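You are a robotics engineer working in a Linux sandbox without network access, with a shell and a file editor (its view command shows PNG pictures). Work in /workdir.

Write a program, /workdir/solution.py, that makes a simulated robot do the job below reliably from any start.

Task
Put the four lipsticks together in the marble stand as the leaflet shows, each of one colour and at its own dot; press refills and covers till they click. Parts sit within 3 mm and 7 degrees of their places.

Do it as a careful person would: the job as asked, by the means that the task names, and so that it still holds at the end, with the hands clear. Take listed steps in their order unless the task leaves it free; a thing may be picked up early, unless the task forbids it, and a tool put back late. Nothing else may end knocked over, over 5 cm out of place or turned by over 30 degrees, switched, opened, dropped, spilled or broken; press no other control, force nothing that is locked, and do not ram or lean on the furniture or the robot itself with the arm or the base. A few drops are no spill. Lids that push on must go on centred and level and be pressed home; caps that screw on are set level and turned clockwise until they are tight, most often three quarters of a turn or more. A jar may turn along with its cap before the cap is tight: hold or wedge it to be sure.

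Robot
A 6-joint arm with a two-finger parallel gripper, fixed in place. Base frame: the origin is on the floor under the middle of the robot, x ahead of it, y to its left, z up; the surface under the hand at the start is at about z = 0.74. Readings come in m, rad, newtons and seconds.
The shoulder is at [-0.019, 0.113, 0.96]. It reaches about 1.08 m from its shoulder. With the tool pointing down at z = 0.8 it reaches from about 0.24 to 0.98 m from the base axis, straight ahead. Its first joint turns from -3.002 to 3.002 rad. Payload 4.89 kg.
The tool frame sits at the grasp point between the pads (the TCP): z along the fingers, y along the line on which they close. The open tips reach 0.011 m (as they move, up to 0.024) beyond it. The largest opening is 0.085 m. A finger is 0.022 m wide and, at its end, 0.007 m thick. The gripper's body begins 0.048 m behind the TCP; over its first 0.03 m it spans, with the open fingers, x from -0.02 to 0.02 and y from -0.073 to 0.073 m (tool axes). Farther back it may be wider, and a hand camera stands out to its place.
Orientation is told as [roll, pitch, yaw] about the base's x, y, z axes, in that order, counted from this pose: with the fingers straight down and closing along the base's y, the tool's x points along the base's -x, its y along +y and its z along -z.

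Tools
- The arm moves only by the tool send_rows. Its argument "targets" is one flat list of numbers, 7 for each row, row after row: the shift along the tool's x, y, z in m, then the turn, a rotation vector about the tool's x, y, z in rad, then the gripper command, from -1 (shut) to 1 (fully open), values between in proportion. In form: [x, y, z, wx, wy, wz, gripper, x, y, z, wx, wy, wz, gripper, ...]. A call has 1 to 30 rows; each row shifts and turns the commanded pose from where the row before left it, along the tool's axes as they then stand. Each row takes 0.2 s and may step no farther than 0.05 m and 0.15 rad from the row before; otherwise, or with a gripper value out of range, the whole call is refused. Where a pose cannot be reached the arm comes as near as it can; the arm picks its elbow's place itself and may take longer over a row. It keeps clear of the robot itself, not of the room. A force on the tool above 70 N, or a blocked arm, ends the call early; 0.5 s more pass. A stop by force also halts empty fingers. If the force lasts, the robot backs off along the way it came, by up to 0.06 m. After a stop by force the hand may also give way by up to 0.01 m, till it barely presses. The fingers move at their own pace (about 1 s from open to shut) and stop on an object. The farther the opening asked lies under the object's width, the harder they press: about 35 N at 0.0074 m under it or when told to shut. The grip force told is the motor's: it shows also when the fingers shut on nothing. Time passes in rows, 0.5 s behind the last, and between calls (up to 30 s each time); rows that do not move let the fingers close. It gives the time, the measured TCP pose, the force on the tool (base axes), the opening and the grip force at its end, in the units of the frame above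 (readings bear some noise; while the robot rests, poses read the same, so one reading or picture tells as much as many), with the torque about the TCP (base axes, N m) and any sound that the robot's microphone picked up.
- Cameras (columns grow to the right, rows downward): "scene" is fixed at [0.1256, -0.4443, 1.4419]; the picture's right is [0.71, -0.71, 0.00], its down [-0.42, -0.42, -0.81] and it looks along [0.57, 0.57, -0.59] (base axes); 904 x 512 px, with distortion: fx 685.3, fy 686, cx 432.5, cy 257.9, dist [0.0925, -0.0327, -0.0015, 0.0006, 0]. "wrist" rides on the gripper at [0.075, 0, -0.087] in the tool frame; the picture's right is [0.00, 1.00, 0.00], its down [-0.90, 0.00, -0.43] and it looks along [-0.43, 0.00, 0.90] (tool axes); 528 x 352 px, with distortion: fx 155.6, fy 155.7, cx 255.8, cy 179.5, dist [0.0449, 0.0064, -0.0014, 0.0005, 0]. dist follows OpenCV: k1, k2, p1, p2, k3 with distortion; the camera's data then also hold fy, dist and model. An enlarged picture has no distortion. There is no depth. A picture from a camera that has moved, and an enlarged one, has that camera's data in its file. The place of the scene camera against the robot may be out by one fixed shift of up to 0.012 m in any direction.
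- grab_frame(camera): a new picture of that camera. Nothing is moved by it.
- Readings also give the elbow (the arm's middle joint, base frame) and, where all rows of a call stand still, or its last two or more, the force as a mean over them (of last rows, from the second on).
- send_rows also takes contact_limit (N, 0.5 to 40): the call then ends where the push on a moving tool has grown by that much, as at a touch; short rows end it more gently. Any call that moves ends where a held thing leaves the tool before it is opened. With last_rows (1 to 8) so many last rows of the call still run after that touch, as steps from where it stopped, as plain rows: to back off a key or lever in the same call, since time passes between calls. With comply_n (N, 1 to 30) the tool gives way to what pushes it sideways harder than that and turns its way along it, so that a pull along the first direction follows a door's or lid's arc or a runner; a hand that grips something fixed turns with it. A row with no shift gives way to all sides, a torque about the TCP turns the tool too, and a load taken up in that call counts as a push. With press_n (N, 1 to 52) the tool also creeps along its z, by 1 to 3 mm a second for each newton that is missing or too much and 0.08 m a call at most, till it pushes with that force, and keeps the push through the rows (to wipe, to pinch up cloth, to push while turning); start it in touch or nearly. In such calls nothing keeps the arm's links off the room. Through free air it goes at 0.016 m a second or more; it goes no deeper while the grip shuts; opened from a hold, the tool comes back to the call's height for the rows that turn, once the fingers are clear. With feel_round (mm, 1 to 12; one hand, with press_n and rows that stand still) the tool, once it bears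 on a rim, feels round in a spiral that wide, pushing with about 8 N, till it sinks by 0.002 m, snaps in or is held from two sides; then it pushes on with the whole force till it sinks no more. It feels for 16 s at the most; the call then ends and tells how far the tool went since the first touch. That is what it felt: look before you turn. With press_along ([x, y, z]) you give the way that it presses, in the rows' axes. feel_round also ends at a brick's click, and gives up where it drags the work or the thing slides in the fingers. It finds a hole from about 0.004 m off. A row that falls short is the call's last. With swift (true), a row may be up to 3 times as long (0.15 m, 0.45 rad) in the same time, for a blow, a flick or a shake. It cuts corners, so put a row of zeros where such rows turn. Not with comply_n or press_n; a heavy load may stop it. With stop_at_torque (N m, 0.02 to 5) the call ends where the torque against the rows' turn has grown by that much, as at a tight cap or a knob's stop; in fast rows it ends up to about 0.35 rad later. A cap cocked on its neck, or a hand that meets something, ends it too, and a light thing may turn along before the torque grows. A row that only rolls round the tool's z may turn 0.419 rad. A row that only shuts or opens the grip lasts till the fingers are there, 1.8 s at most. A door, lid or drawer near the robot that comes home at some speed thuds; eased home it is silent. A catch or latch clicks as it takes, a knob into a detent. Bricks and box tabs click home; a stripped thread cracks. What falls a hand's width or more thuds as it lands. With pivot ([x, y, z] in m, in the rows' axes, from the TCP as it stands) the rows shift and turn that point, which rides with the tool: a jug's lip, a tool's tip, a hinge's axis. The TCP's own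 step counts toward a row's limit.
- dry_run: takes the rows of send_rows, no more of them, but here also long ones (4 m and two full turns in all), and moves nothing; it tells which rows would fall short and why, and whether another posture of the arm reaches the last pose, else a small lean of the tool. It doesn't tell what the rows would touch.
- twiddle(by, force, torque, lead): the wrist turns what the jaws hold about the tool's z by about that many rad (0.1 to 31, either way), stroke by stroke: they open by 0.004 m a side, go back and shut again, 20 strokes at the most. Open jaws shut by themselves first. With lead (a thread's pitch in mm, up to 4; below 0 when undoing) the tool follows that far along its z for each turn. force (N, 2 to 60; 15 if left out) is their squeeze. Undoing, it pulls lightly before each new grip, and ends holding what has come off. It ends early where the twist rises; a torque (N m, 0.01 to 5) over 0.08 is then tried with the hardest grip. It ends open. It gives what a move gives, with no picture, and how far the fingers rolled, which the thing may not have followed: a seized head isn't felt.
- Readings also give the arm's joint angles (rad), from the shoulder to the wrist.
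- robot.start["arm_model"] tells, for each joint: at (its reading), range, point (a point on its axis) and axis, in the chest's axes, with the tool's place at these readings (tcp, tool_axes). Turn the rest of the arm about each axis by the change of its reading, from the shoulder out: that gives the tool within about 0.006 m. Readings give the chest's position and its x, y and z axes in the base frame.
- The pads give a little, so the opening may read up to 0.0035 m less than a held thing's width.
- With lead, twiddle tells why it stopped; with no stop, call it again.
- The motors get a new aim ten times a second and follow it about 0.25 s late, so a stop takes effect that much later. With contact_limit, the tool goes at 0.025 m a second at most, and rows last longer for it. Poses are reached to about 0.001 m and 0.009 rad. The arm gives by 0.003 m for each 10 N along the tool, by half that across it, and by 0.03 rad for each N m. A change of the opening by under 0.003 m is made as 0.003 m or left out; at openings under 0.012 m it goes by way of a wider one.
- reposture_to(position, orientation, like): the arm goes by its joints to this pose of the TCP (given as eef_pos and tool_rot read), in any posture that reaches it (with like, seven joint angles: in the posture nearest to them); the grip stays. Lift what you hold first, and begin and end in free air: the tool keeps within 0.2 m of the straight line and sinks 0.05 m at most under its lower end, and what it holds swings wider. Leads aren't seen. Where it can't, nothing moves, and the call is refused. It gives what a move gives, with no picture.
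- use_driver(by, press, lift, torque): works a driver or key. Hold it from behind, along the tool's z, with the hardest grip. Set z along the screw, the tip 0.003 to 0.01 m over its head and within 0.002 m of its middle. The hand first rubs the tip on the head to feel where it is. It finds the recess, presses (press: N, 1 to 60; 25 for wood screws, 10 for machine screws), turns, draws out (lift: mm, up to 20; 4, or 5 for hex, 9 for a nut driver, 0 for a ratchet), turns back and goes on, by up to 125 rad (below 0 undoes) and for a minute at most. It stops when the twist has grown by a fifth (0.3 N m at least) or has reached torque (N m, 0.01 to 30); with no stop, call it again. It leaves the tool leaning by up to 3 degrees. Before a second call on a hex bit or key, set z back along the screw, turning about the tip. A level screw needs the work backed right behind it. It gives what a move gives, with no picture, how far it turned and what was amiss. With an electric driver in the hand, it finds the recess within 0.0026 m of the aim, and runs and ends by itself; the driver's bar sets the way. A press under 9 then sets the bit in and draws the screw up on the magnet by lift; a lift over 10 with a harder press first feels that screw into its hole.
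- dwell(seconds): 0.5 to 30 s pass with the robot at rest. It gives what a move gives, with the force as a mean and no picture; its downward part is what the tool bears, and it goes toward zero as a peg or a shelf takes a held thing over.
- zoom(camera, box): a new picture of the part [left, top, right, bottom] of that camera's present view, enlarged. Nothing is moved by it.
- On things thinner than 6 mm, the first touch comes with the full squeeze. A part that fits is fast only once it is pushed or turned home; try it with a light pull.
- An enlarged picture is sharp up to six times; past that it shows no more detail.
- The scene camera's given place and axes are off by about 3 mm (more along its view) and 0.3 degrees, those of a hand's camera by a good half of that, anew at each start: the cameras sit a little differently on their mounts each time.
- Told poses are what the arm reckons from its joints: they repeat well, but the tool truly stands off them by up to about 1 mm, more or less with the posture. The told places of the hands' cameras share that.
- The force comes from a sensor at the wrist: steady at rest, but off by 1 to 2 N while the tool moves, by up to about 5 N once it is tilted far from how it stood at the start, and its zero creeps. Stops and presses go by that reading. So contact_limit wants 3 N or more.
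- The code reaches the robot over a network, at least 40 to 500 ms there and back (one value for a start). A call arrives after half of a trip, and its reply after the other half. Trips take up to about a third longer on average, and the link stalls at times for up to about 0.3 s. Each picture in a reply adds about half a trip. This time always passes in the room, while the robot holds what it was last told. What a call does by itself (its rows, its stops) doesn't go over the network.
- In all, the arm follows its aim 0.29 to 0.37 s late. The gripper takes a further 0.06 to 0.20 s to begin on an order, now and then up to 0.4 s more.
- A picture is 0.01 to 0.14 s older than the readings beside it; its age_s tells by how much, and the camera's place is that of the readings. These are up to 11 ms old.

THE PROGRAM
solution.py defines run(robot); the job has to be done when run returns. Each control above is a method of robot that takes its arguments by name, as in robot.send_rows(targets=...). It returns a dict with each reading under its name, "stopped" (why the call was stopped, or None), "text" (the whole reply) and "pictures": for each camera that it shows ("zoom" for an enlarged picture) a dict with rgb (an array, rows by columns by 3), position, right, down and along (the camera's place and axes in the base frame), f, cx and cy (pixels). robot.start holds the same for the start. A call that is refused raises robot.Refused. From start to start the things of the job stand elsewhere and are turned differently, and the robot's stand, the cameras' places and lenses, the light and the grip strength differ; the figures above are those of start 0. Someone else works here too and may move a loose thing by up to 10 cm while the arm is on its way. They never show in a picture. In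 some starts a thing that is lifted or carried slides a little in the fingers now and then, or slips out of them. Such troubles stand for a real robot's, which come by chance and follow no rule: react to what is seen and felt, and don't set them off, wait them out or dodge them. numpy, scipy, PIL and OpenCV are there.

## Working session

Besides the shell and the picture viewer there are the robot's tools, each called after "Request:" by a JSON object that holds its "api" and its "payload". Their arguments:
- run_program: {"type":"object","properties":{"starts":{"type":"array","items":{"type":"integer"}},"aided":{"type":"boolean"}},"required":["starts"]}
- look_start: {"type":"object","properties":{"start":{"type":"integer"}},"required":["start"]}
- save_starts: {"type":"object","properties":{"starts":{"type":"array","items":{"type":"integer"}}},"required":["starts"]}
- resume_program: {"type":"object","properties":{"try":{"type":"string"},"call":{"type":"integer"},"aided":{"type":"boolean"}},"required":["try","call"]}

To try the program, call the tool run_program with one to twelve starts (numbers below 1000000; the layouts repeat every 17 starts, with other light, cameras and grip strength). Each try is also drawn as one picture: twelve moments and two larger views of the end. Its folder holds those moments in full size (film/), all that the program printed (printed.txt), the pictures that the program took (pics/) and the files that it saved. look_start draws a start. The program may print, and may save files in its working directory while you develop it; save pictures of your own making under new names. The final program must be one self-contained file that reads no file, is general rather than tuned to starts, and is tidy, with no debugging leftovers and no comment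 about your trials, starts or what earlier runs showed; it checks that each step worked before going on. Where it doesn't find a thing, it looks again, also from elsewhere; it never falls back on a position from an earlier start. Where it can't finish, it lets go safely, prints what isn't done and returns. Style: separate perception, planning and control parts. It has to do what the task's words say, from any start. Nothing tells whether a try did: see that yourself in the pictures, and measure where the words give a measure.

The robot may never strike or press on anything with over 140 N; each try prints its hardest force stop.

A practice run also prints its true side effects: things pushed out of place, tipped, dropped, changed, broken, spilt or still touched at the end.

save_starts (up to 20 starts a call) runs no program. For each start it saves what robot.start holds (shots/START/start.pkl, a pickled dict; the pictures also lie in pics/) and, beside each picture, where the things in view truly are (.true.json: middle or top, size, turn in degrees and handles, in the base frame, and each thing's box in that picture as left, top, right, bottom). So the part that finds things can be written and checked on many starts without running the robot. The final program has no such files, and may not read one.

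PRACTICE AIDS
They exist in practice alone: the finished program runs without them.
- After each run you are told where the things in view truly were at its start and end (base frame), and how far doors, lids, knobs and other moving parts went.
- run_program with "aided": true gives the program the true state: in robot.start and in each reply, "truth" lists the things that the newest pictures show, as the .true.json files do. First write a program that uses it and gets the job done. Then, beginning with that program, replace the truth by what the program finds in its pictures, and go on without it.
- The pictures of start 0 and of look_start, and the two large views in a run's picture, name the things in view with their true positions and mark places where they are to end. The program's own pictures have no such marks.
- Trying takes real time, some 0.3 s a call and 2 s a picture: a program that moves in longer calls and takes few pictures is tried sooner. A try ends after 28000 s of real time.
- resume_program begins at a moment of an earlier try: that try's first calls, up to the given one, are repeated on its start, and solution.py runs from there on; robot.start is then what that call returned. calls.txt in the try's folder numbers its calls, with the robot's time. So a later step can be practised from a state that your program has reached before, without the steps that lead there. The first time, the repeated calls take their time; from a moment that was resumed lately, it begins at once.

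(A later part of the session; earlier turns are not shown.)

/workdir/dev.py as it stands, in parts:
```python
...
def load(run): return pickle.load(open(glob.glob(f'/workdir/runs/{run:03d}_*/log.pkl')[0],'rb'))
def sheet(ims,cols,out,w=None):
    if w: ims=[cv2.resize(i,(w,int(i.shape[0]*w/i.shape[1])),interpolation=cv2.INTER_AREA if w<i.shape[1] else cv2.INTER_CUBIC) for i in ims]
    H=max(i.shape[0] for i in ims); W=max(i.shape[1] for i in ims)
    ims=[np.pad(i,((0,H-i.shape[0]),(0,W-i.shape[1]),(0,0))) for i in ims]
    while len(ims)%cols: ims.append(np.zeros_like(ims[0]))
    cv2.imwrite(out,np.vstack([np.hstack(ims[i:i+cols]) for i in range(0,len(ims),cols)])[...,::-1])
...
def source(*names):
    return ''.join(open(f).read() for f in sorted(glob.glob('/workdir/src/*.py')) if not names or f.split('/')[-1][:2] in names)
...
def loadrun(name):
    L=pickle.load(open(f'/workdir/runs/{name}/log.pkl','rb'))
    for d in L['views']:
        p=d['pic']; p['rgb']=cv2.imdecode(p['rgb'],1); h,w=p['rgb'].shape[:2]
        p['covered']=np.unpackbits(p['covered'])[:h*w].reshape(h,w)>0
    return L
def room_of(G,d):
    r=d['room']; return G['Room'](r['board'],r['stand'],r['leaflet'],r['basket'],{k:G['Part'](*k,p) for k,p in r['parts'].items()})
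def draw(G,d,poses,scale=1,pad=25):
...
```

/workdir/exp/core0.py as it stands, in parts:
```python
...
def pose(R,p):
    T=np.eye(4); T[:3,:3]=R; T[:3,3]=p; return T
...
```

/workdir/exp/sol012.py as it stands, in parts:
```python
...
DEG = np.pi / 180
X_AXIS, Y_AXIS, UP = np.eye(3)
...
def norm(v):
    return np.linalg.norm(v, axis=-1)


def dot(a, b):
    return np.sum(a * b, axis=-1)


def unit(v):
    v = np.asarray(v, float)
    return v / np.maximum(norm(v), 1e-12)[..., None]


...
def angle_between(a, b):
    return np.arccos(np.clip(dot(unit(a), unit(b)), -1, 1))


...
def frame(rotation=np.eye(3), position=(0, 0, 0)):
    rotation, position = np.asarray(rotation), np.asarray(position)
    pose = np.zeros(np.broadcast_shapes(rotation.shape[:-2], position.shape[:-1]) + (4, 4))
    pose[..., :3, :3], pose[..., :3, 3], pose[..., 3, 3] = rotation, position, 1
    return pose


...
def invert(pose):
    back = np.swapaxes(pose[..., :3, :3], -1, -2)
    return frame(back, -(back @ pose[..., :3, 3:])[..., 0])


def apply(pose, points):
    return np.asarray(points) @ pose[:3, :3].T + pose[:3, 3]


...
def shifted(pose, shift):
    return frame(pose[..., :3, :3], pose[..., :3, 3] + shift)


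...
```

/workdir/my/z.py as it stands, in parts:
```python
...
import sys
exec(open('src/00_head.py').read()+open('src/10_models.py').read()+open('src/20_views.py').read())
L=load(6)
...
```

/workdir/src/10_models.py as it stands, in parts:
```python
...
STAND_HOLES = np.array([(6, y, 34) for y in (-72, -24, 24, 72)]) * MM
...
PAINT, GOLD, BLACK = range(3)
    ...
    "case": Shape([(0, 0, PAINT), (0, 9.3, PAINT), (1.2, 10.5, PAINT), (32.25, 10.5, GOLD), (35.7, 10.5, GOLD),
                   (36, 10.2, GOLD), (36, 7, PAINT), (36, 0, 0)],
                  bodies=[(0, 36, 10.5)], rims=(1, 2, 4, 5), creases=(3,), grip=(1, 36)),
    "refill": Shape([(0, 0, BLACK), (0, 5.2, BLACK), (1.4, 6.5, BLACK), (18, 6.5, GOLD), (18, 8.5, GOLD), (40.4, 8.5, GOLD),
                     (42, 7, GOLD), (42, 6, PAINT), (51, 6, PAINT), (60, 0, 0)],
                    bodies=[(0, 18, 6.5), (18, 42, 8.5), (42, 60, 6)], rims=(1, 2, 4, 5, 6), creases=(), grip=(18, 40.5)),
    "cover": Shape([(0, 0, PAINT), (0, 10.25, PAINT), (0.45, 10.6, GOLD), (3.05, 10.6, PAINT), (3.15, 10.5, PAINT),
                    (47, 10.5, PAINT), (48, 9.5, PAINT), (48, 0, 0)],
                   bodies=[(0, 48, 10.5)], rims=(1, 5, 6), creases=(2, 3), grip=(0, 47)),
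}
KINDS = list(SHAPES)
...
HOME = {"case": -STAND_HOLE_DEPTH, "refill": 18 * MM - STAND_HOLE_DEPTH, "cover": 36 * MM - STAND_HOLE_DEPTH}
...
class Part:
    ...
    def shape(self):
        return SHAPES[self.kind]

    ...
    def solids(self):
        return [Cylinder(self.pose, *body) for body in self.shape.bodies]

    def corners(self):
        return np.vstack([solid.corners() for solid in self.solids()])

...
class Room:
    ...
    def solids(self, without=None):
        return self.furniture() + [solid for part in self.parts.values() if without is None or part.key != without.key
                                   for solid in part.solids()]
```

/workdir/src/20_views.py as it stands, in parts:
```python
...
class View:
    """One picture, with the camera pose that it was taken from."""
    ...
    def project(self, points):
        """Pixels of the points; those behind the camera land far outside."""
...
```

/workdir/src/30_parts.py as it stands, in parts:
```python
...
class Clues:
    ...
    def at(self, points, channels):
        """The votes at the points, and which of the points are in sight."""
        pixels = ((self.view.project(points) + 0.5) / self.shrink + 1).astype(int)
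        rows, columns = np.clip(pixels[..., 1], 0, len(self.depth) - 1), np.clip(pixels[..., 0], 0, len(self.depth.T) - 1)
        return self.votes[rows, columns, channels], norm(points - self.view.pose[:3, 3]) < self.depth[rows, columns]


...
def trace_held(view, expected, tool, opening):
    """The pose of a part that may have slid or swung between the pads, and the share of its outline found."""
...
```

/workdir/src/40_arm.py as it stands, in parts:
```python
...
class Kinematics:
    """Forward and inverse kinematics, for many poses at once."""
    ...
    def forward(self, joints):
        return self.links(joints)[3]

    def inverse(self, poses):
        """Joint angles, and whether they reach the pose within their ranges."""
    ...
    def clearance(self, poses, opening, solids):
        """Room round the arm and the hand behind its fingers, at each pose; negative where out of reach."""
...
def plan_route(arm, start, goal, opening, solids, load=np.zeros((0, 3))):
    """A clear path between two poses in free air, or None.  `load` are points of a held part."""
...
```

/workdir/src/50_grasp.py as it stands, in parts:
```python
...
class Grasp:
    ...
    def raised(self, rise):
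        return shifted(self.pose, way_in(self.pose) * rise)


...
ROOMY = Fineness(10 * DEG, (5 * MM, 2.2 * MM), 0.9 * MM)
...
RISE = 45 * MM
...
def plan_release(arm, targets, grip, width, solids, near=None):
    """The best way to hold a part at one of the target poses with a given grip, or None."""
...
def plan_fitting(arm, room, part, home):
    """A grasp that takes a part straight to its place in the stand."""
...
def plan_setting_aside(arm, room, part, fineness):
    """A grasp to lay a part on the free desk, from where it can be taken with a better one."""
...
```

View /workdir/pics/a.png

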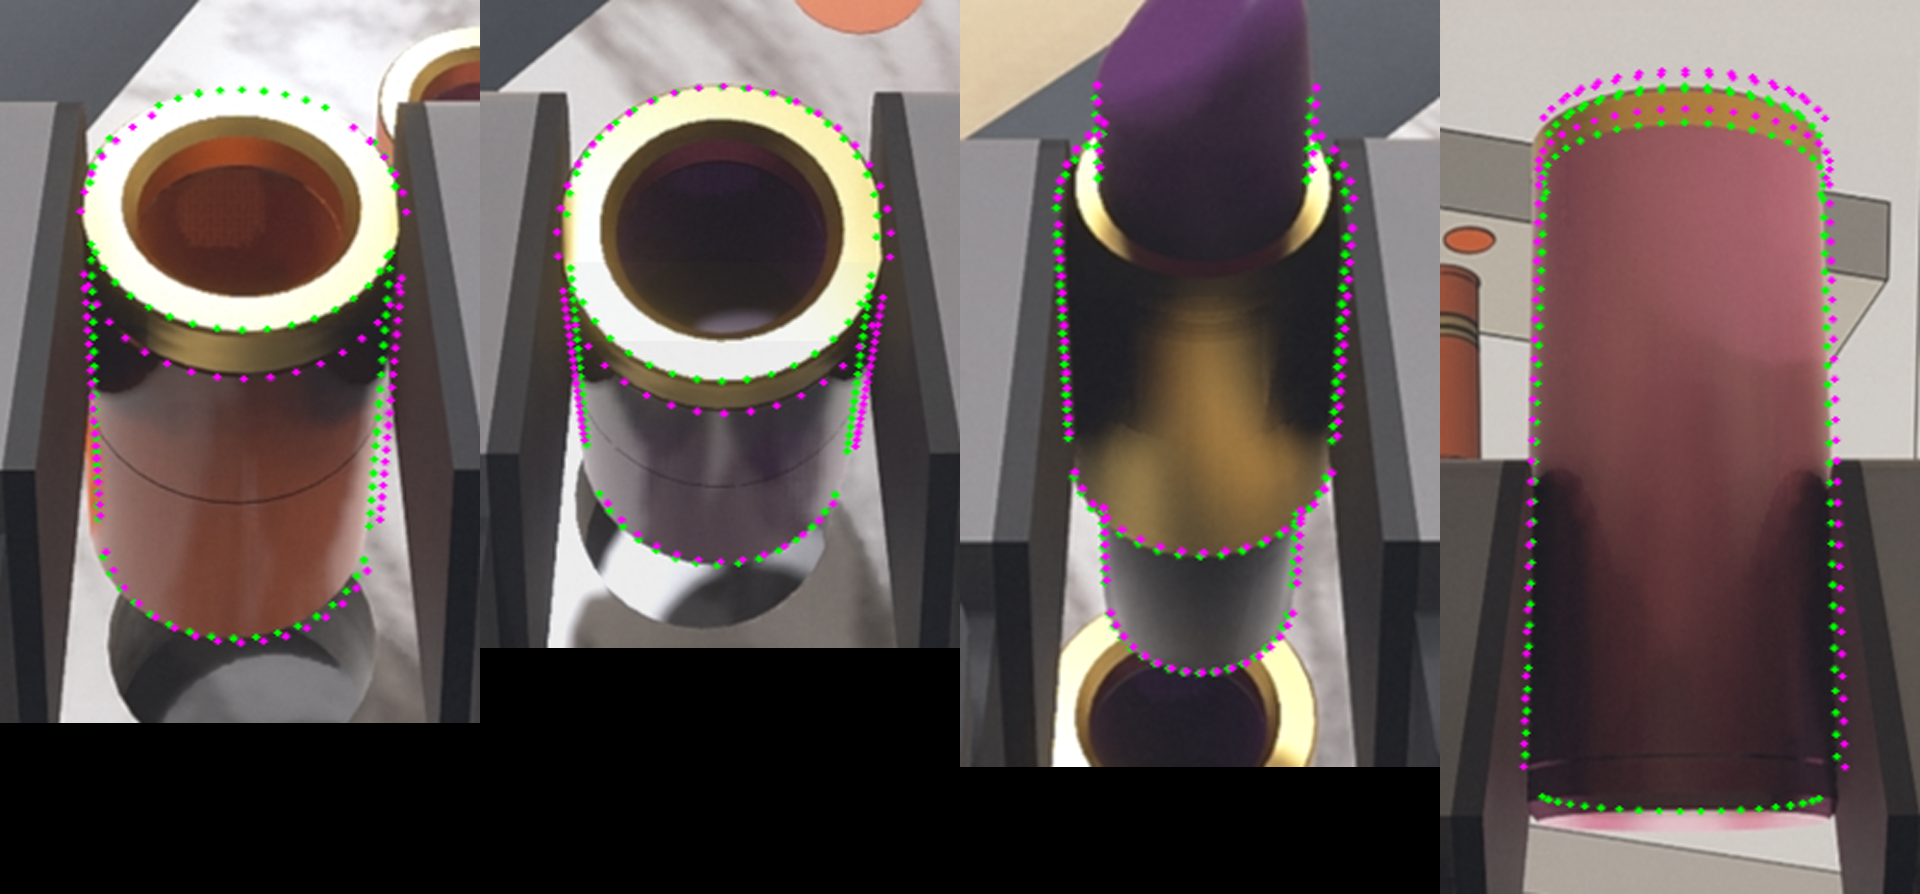

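```bash
cd /workdir && cat > my/v2.py <<'EOF'
from dev import *
exec(source('00','10','20','30','40','50'))
L=loadrun('019_start3'); arm=Kinematics(L['shoulder'])
d=[d for d in L['views'] if d['n']==182][-1]
room=room_of(globals(),d); part=Part(*d['key'],d['pose']); room.parts[part.key]=part
home=room.stand@frame(position=STAND_HOLES[3]+UP*HOME['refill'])
print(part.middle,part.axis, apply(invert(room.board),part.middle))
for name,pl in (('fit',plan_fitting(arm,room,part,home)),('aside',plan_setting_aside(arm,room,part,ROOMY))):
    if not pl: print(name,None); continue
    g=pl.raised(RISE)
    print(name,pl.cost,np.round(pl.pose,3),arm.inverse(pl.pose),arm.inverse(g),arm.inverse(d['tool']))
    print(arm.clearance(np.array([d['tool'],g]),pl.opening,room.solids()))
    print(plan_route(arm,d['tool'],g,pl.opening,room.solids()) is None)
    a,b=arm.inverse(d['tool'])[0],arm.inverse(g)[0]
    P=arm.forward(a+np.linspace(0,1,15)[:,None]*(b-a)); print(np.round(arm.clearance(P,pl.opening,room.solids())*1e3),np.round(arm.clearance(P,pl.opening,[])*1e3))
EOF
./py my/v2.py; python3 -c "
import json
t=json.load(open('/workdir/shots/3/pics/000_scene.true.json'))
print(t.keys()); print([x for x in t['things'] if 'refill' in x['name']][0])"
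```

```text
[0.61264111 0.46696154 0.74847607] [-0.70784257  0.68985362 -0.15185813] [-0.11177838  0.10123421  0.00987859]
fit 2.717282318013201 [[ 0.43  -0.699  0.571  0.599]
 [-0.407 -0.715 -0.569  0.48 ]
 [ 0.806  0.012 -0.591  0.764]
 [ 0.     0.     0.     1.   ]] (array([ 0.81225153,  0.98630697,  1.39589141,  2.34877485,  2.50829511,
       -1.54408149]), np.True_) (array([ 0.81223987,  0.91186009,  1.40134574,  2.27979819,  2.5082955 ,
       -1.54410119]), np.True_) (array([ 0.47059264,  0.69489337,  1.41486289,  2.28483186,  1.53055391,
       -0.22837406]), np.True_)
[0.06682165 0.01965986]
True
[67. 67. 67. 65. 55. 45. 35. 26. 18. 11.  7.  6.  8. 13. 20.] [67. 67. 67. 65. 55. 45. 35. 26. 18. 11.  7.  6.  8. 13. 20.]
aside 1.3500160703485837 [[-0.658  0.699  0.28   0.607]
 [ 0.637  0.715 -0.289  0.473]
 [-0.402 -0.012 -0.915  0.769]
 [ 0.     0.     0.     1.   ]] (array([0.66202559, 0.8401162 , 1.4490641 , 2.33629563, 1.98268233,
       1.42403814]), np.True_) (array([0.66212625, 0.77414777, 1.43394064, 2.25515982, 1.98268706,
       1.42414787]), np.True_) (array([ 0.47059264,  0.69489337,  1.41486289,  2.28483186,  1.53055391,
       -0.22837406]), np.True_)
[0.06682165 0.05687911]
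False
[67. 67. 67. 67. 67. 67. 66. 65. 63. 62. 61. 60. 59. 58. 57.] [67. 67. 67. 67. 67. 67. 66. 65. 63. 62. 61. 60. 59. 58. 57.]
dict_keys(['time_s', 'things'])
{'name': 'lipstick refill', 'centre': [0.613, 0.467, 0.75], 'size': [0.017, 0.017, 0.06], 'yaw': -131.0, 'tilt': 99, 'foot_top_z': [0.735, 0.765], 'box': [439, 333, 449, 360]}
```

```bash
cd /workdir && cat > my/v3.py <<'EOF'
from dev import *
exec(source('00','10','20','30','40','50'))
L=loadrun('019_start8'); arm=Kinematics(L['shoulder'])
d=[d for d in L['views'] if d['n']==410][-1]
room=room_of(globals(),d); part=Part(*d['key'],d['pose']); room.parts[part.key]=part
home=room.stand@frame(position=STAND_HOLES[2]+UP*HOME['cover'])
pl=plan_fitting(arm,room,part,home); del room.parts[part.key]
held=part.at(invert(pl.pose)@part.pose)
rel=plan_release(arm,[home],invert(held.pose),pl.width,room.solids())
s=pl.raised(RISE); g=shifted(rel.pose,UP*.06)
print(arm.inverse(s),arm.inverse(g))
print(plan_route(arm,s,g,pl.width,room.solids(),held.corners()[::4]) is None)
a,b=arm.inverse(s)[0],arm.inverse(g)[0]
P=arm.forward(a+np.linspace(0,1,15)[:,None]*(b-a)); print(np.round(arm.clearance(P,pl.opening,room.solids())*1e3),np.round(arm.clearance(P,pl.opening,[])*1e3))
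EOF
./py my/v3.py; cat my/hard.py | head -40
```

```text
(array([ 0.38439453,  0.44490663,  2.49175848,  3.14759364,  2.33326708,
       -1.87471609]), np.True_) (array([0.55721534, 0.53844362, 1.92204329, 3.01052998, 2.16347171,
       0.73884981]), np.True_)
True
[38. 41. 26. 13.  3. -3. -2.  1. 10. 23. 38. 47. 47. 48. 49.] [38. 41. 26. 13.  3. -3. -2.  1. 10. 23. 38. 47. 47. 48. 49.]
from dev import *
exec(source('00','10','20','30','40','50'))
np.set_printoptions(precision=0,suppress=True,linewidth=200)
H=[(1,'refill','red'),(1,'cover','pink'),(2,'refill','orange'),(3,'refill','orange'),(5,'refill','orange'),(6,'refill','red'),(6,'refill','orange'),(7,'refill','orange'),(8,'refill','red'),(8,'refill','pink'),(8,'refill','orange'),(13,'refill','orange'),(14,'refill','orange'),(16,'refill','orange'),(0,'refill','red')]
ims=[]
for s,k,c in H:
  room,arm=layout(s,globals()); p=room.parts[k,c]; B=room.board
  print(s,k,c,apply(invert(B),p.middle)*1e3,(B[:3,:3].T@p.axis)*100,'radius',round(norm((p.middle-arm.shoulder)[:2]),3))
  im=np.full((300,300,3),255,np.uint8); q=apply(invert(B),p.middle)
  P=apply(B,grid(q[0]+np.linspace(.06,-.06,300),q[1]+np.linspace(.06,-.06,300),[0]))
  best=np.zeros(len(P)); 
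  for z in (0.002,.01,.022,.04): best+=distance_to(room.furniture(),P+UP*z)<0
  im=np.uint8(np.repeat((255-45*best)[:,None],3,1))
  for o in room.parts.values():
    if norm(o.middle-p.middle)<.1:
      for b,so in enumerate(o.solids()):
        m=np.min([so.distance(P+UP*z) for z in np.arange(.004,.04,.002)],0)<0
        im[m]=dict(red=(200,0,0),pink=(255,130,200),orange=(255,130,0),purple=(120,0,160))[o.colour] if o.kind!='refill' or b==2 else ((0,0,0),(200,170,40))[b]
  im=im.reshape(300,300,3).copy(); cv2.putText(im,f'{s}',(3,18),0,.6,(0,0,255),2); im[-1]=0; im[:,-1]=0; ims.append(im)
sheet(ims,5,'my/a.png',240)
```

```bash
cd /workdir && cat > my/heldset.py <<'EOF'
from dev import *
import re,os
exec(source('00','10','20','30','40','50'))
out=[]
for f in sorted(glob.glob('runs/*/log.pkl')):
    name=f.split('/')[1]
    if int(name[:3])<18: continue
    L=loadrun(name); txt=open(f'runs/{name}/'+('log.txt' if os.path.exists(f'runs/{name}/log.txt') else 'printed.txt')).read()
    T={int(m[0]):(np.array(eval(m[1]))*1e-3,float(m[2])) for m in re.findall(r'\[(\d+) \d+\] held .* true(\[.*\]) (\S+)',txt)}
    rows=[]
    for d in L['views']:
        if d['tag']=='held' and d['n'] in T:
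            p=Part(*d['key'],d['pose']); d['centre']=p.middle-T[d['n']][0]; d['tilt']=angle_between(p.axis,UP)/DEG-T[d['n']][1]; d['run']=name; rows.append(d)
    if not rows: continue
    off=np.median([Part(*d['key'],d['expected']).middle-d['centre'] for d in rows],0); print(name,len(rows),np.round(off*1e3,1))
    for d in rows: d['centre']=d['centre']+off
    out+=rows
pickle.dump(out,open('my/held.pkl','wb'))
EOF
./py my/heldset.py
cat > my/t_held.py <<'EOF'
from dev import *
exec(source('00','10','20','30','40','50'))
if len(sys.argv)>1 and sys.argv[1].endswith('.py'): exec(open(sys.argv[1]).read())
D=pickle.load(open('my/held.pkl','rb')); E=[]; ims=[]
for d in D:
    e=Part(*d['key'],d['expected']); v=View(d['pic'])
    f,share=trace_held(v,e,d['tool'],d['opening'])
    if share<=0.55: f=e
    sight=unit(e.middle-v.pose[:3,3]); err=f.middle-d['centre']; e0=e.middle-d['centre']
    t=angle_between(f.axis,UP)/DEG-d['tilt']; t0=angle_between(e.axis,UP)/DEG-d['tilt']
    E.append((norm(err)*1e3,norm(err[:2])*1e3,dot(err,sight)*1e3,abs(t),share,norm(e0)*1e3,abs(t0),KINDS.index(d['key'][0])))
    if norm(err)>1.8e-3 or abs(t)>2.2 or share<.7:
        print(d['run'],d['n'],d['key'],'err',np.round(err*1e3,1),'along %.1f tilt %.0f share %.2f | before'%(dot(err,sight)*1e3,t,share),np.round(e0*1e3,1),round(t0), 'sight z %.2f'%sight[2])
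        ims.append(draw(globals(),d,[f.pose,e.pose],1,30))
E=np.array(E); print(len(E),'rms',np.round(np.sqrt((E[:,:7]**2).mean(0)),2),'along mean by kind',[round(E[E[:,7]==k,2].mean(),2) for k in range(3)],[round(E[E[:,7]==k,2].std(),2) for k in range(3)])
if ims: sheet(ims[:12],6,'pics/a.png',320)
EOF
time ./py my/t_held.py
```

```text
018_start9 15 [ 0.9 -0.9 -1.9]
019_start1 18 [ 0.6  0.2 -0.6]
019_start3 14 [-0.1 -0.2 -1. ]
019_start8 17 [-0.1  0.2 -1. ]
018_start9 347 ('cover', 'red') err [1.9 1.6 0.6] along 2.5 tilt 1 share 0.93 | before [-0.1  0.8  1.4] 0 sight z -0.00
019_start1 130 ('case', 'orange') err [-2.   3.3 -5.9] along 7.0 tilt 6 share 0.78 | before [ 0.5 -0.6 -0.6] -2 sight z -0.80
019_start1 134 ('case', 'orange') err [ 0.4  5.1 -4.7] along 7.0 tilt 8 share 0.80 | before [ 0.2  5.  -4.7] 8 sight z -0.70
019_start1 218 ('case', 'orange') err [-2.5  3.3 -5.7] along 7.0 tilt 6 share 0.93 | before [-0.3 -0.5 -0.6] 0 sight z -0.80
019_start1 222 ('case', 'orange') err [ 1.3  5.9 -4.3] along 7.3 tilt 7 share 0.86 | before [ 1.3  5.6 -4. ] 7 sight z -0.70
019_start1 339 ('case', 'purple') err [-1.5  1.3 -7.7] along 7.8 tilt 5 share 0.90 | before [ 0.9 -0.9  0.2] 0 sight z -0.93
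019_start1 379 ('refill', 'pink') err [-0.4  1.7  0.7] along -0.1 tilt -0 share 0.95 | before [-0.6  1.4  0.6] 0 sight z -0.93
019_start1 471 ('refill', 'purple') err [-1.  -0.3 -2.5] along 2.3 tilt 0 share 0.98 | before [-0.1 -0.9 -0.6] 0 sight z -0.76
019_start1 635 ('cover', 'pink') err [ 4.1  0.4 -1. ] along 4.2 tilt 1 share 0.82 | before [-0.7  0.5  0.1] 0 sight z -0.26
019_start1 647 ('cover', 'pink') err [ 2.3 -0.3 -0. ] along 2.2 tilt -1 share 0.95 | before [ 3.2 -0.2 -0.7] -1 sight z -0.29
019_start1 659 ('cover', 'pink') err [ 2.2 -0.3 -0.4] along 2.2 tilt 0 share 0.92 | before [ 2.5 -0.2 -0.7] 0 sight z -0.29
019_start8 203 ('refill', 'orange') err [-0.9  1.4 -1.8] along 2.4 tilt 1 share 0.95 | before [-1.   0.9  0.2] 1 sight z -0.76
019_start8 241 ('refill', 'purple') err [-1.1  1.4 -1.2] along 2.0 tilt -1 share 0.97 | before [-1.   1.3 -1.1] -1 sight z -0.78
64 rms [2.44 1.66 2.3  1.93 0.96 1.74 1.66] along mean by kind [np.float64(1.98), np.float64(0.94), np.float64(0.78)] [np.float64(3.06), np.float64(0.76), np.float64(1.12)]
real	0m38.279s
user	0m38.663s
sys	0m0.706s
```

```bash
cd /workdir && cat > my/v4.py <<'EOF'
from dev import *
exec(source('00','10','20','30','40','50'))
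D=pickle.load(open('my/held.pkl','rb')); ims=[]
for k in KINDS:
    S=[d for d in D if d['key'][0]==k]
    for d in S[1::len(S)//6][:6]:
        v=View(d['pic']); p=Part(*d['key'],d['pose']); px=v.project(p.corners()); lo=np.maximum(px.min(0)-15,0).astype(int); hi=(px.max(0)+15).astype(int)
        im=np.uint8(v.rgb)[lo[1]:hi[1],lo[0]:hi[0]]; s=min(300/im.shape[1],420/im.shape[0]); ims.append(cv2.resize(im,None,fx=s,fy=s,interpolation=cv2.INTER_CUBIC))
sheet(ims,6,'pics/a.png')
EOF
./py my/v4.py
```

```text
(no output)
```

View /workdir/pics/a.png

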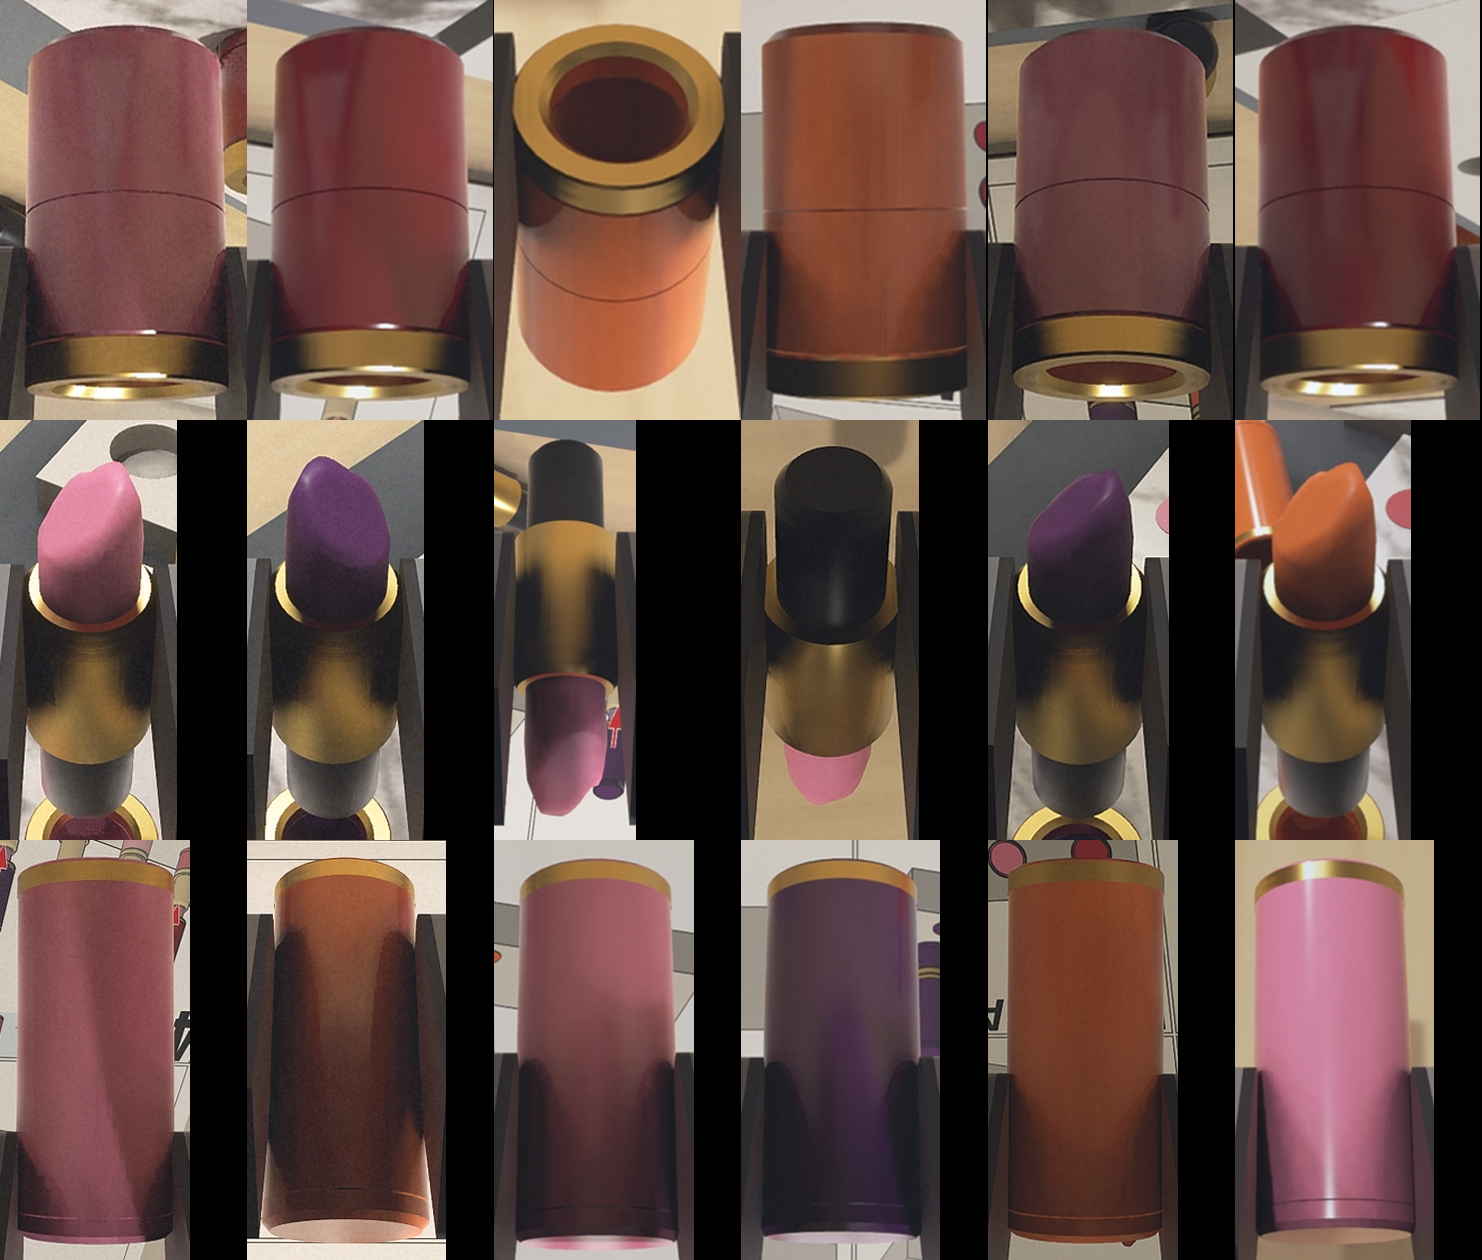

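```bash
cd /workdir && python3 - <<'EOF'
s=open('src/10_models.py').read()
s=s.replace("(36, 10.2, GOLD), (36, 7, PAINT), (36, 0, 0)],\n                  bodies=[(0, 36, 10.5)], rims=(1, 2, 4, 5), creases=(3,)","(36, 10.2, GOLD), (36, 7.8, GOLD), (36, 7, PAINT), (36, 0, 0)],\n                  bodies=[(0, 36, 10.5)], rims=(1, 2, 4), creases=(3, 5, 6)")
s=s.replace("(42, 7, GOLD), (42, 6, PAINT)","(42, 7.3, GOLD), (42, 6, PAINT)").replace("rims=(1, 2, 4, 5, 6), creases=(), grip=(18, 40.5)","rims=(1, 2, 5), creases=(4, 6), grip=(18, 40.5)")
s=s.replace("rims=(1, 5, 6), creases=(2, 3), grip=(0, 47)","rims=(1, 5), creases=(2, 3, 6), grip=(0, 47)")
open('src/10_models.py','w').write(s)
EOF
time ./py my/t_held.py
```

```text
018_start9 347 ('cover', 'red') err [1.9 1.6 0.6] along 2.5 tilt 1 share 0.93 | before [-0.1  0.8  1.4] 0 sight z -0.00
019_start1 379 ('refill', 'pink') err [-0.3  2.  -0.2] along 0.9 tilt 1 share 0.97 | before [-0.6  1.4  0.6] 0 sight z -0.93
019_start8 241 ('refill', 'purple') err [-1.2  1.6 -1.4] along 2.3 tilt -0 share 0.91 | before [-1.   1.3 -1.1] -1 sight z -0.78
64 rms [1.14 0.87 0.77 0.51 0.96 1.74 1.66] along mean by kind [np.float64(0.2), np.float64(0.72), np.float64(0.31)] [np.float64(0.48), np.float64(0.59), np.float64(0.7)]
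real	0m50.086s
user	0m52.218s
sys	0m1.371s
```

```bash
cd /workdir && grep -h -A2 "grasp False" runs/019_start*/printed.txt | grep -E "grasp|shut" | paste - - | cut -c1-150; (./py my/t_plan.py 0 1 2 3 4 5 6 7 8 > my/p1.txt & ./py my/t_plan.py 9 10 11 12 13 14 15 16 > my/p2.txt; wait); cat my/p1.txt my/p2.txt
```

```text
[371 424] grasp False 2.1(a105B r-3 g5.0 d5.0 h35 w17)	[375 432] shut 0.0167 36.30 [0.5, 0.1, 0.6]
[501 627] grasp False 8.3(a90B r-39 g1.3 d-2.4 h5 w13)	[505 635] shut 0.00 25.60 [0.3, -0.1, 3.6]
[607 756] grasp False 2.5(a90A r0 g5.0 d2.0 h24 w48)	[611 764] shut 0.0481 35.50 [0.8, 0.1, 1.9]
[720 957] grasp False 3.0(a90B r13 g5.0 d3.0 h23 w21)	[724 964] shut 0.0203 36.50 [0.6, 0.3, 0.4]
[226 356] grasp False 3.4(a105A r2 g5.0 d5.0 h20 w17)	[230 366] shut 0.0168 31.90 [0.9, -0.6, -1.1]
[291 476] grasp False 1.5(a105B r3 g5.0 d5.0 h32 w17)	[295 486] shut 0.0168 31.80 [0.5, 0.2, -0.5]
[348 584] grasp False 8.5(a45B r-17 g3.0 d1.0 h29 w17)	[352 594] shut 0.0163 31.70 [2.5, -0.5, 2.5]
[491 828] grasp False 1.7(a90A r-4 g5.0 d5.0 h14 w21)	[495 838] shut 0.0209 31.90 [0.4, 0.0, -0.3]
[265 389] grasp False 5.8(a90B r-2 g1.3 d0.0 h32 w17)	[269 398] shut 0.0168 45.10 [0.1, -1.1, 1.7]
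[321 488] grasp False 4.6(a90B r21 g3.0 d-0.0 h5 w13)	[325 497] shut 0.0127 44.30 [0.5, -0.1, -1.2]
0 11s caso: S1.3(a90Ar3g5d5w21) refr: S3.2(a105Br17g5d5w13) covp:5.1(a60Ar-7g5d5w21) S1.3(a90Ar3g5d5w21)
1 13s refr: T10.3(a75Ar39g1d-2w13) refp: S2.2(a105Br-1g5d5w17) covp: S2.5(a90Ar0g5d2w48) covp:5.3(a75Ar-13g5d3w21) S2.2(a90Ar0g5d2w48)
2 16s refo: T5.1(a60Ar8g3d5w17) refp:4.4(a75Br-3g2d5w17) S2.8(a75Br-3g2d5w17) covo:5.1(a45Br12g5d5w21) S1.5(a90Ar0g5d6w48)
3 13s refp: S3.3(a90Ar2g2d5w17) refo: T8.8(a60Br-5g3d-2w17) refp: S1.5(a105Br2g5d5w17)
4 12s refp:6.2(a60Ar9g2d5w17) S1.2(a90Br1g5d5w17) covo: S2.3(a90Ar0g5d2w48)
5 11s caso: S1.4(a105Br1g5d5w21) casp: S2.9(a120Br-4g5d5w21) refo: T2.9(a90Ar-0g3d1w17) refp: S3.6(a90Ar-12g5d3w13)
6 11s refr: T6.1(a60Br-2g3d3w13) refp: S2.2(a75Ar-6g5d5w17) refo: S4.3(a105Ar7g2d5w13) refp: S2.4(a105Br-3g5d5w17) covp: S2.0(a105Ar-7g5d5w21)
7 15s refr:5.9(a75Br0g2d7w17) S4.7(a105Ar-0g2d5w17) refp:6.4(a60Ar-7g2d5w17) S3.5(a105Ar3g2d5w17) refo: S3.3(a75Ar-10g2d5w13)
8 18s refr: T5.9(a90Br-3g1d-1w17) refp: T4.9(a90Br22g1d0w13) refo:6.6(a75Br23g5d3w17) S5.3(a75Br23g5d3w17)
9 14s refo:5.9(a75Br11g5d3w17) S2.1(a90Br1g5d5w17)
10 13s refo: S2.3(a90Br-11g5d5w13) refp: S2.1(a90Ar-4g5d5w17) covo: S2.1(a90Ar0g5d6w48) covp:4.5(a75Ar-17g5d5w21) S1.5(a90Ar0g5d6w48)
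11 20s caso: S1.4(a90Ar5g5d5w21) casp: S2.0(a105Ar-5g5d5w21) refp: S2.3(a105Ar13g5d5w17) refp: S1.4(a105Ar2g5d5w17) covp: S1.3(a90Ar-5g5d5w21)
12 10s refr: S2.8(a120Br-5g5d7w17) refo: S2.7(a75Br-1g5d5w13) covo: S1.8(a90Ar0g5d6w48)
13 18s refr: S2.8(a105Br8g5d5w13) refp: S3.0(a105Br-11g5d5w17) refo: T6.2(a90Br19g1d1w13) covo:6.0(a60Ar-15g5d5w21) S1.5(a90Ar0g5d6w48) covp:6.3(a75Ar18g5d3w21) S2.4(a90Ar0g5d2w48)
14 19s casr: S1.2(a90Ar0g5d5w21) refr:4.7(a75Br-1g2d7w17) S3.6(a75Br-1g2d5w17) refo: T5.6(a90Br-29g3d-2w17)
15 12s casp: S1.3(a90Ar3g5d5w21) refp: S1.2(a90Ar0g5d5w17) covp: S1.3(a90Br-3g5d5w21)
16 16s refr:4.9(a75Br-0g5d3w17) S2.3(a90Br-0g5d3w17) refp:4.1(a75Br-2g5d7w17) S2.6(a90Br8g5d5w13) refo: T4.7(a90Br-22g3d-1w17) covp:8.7(a75Br13g2d3w21) S1.4(a105Ar-3g5d5w21)
```

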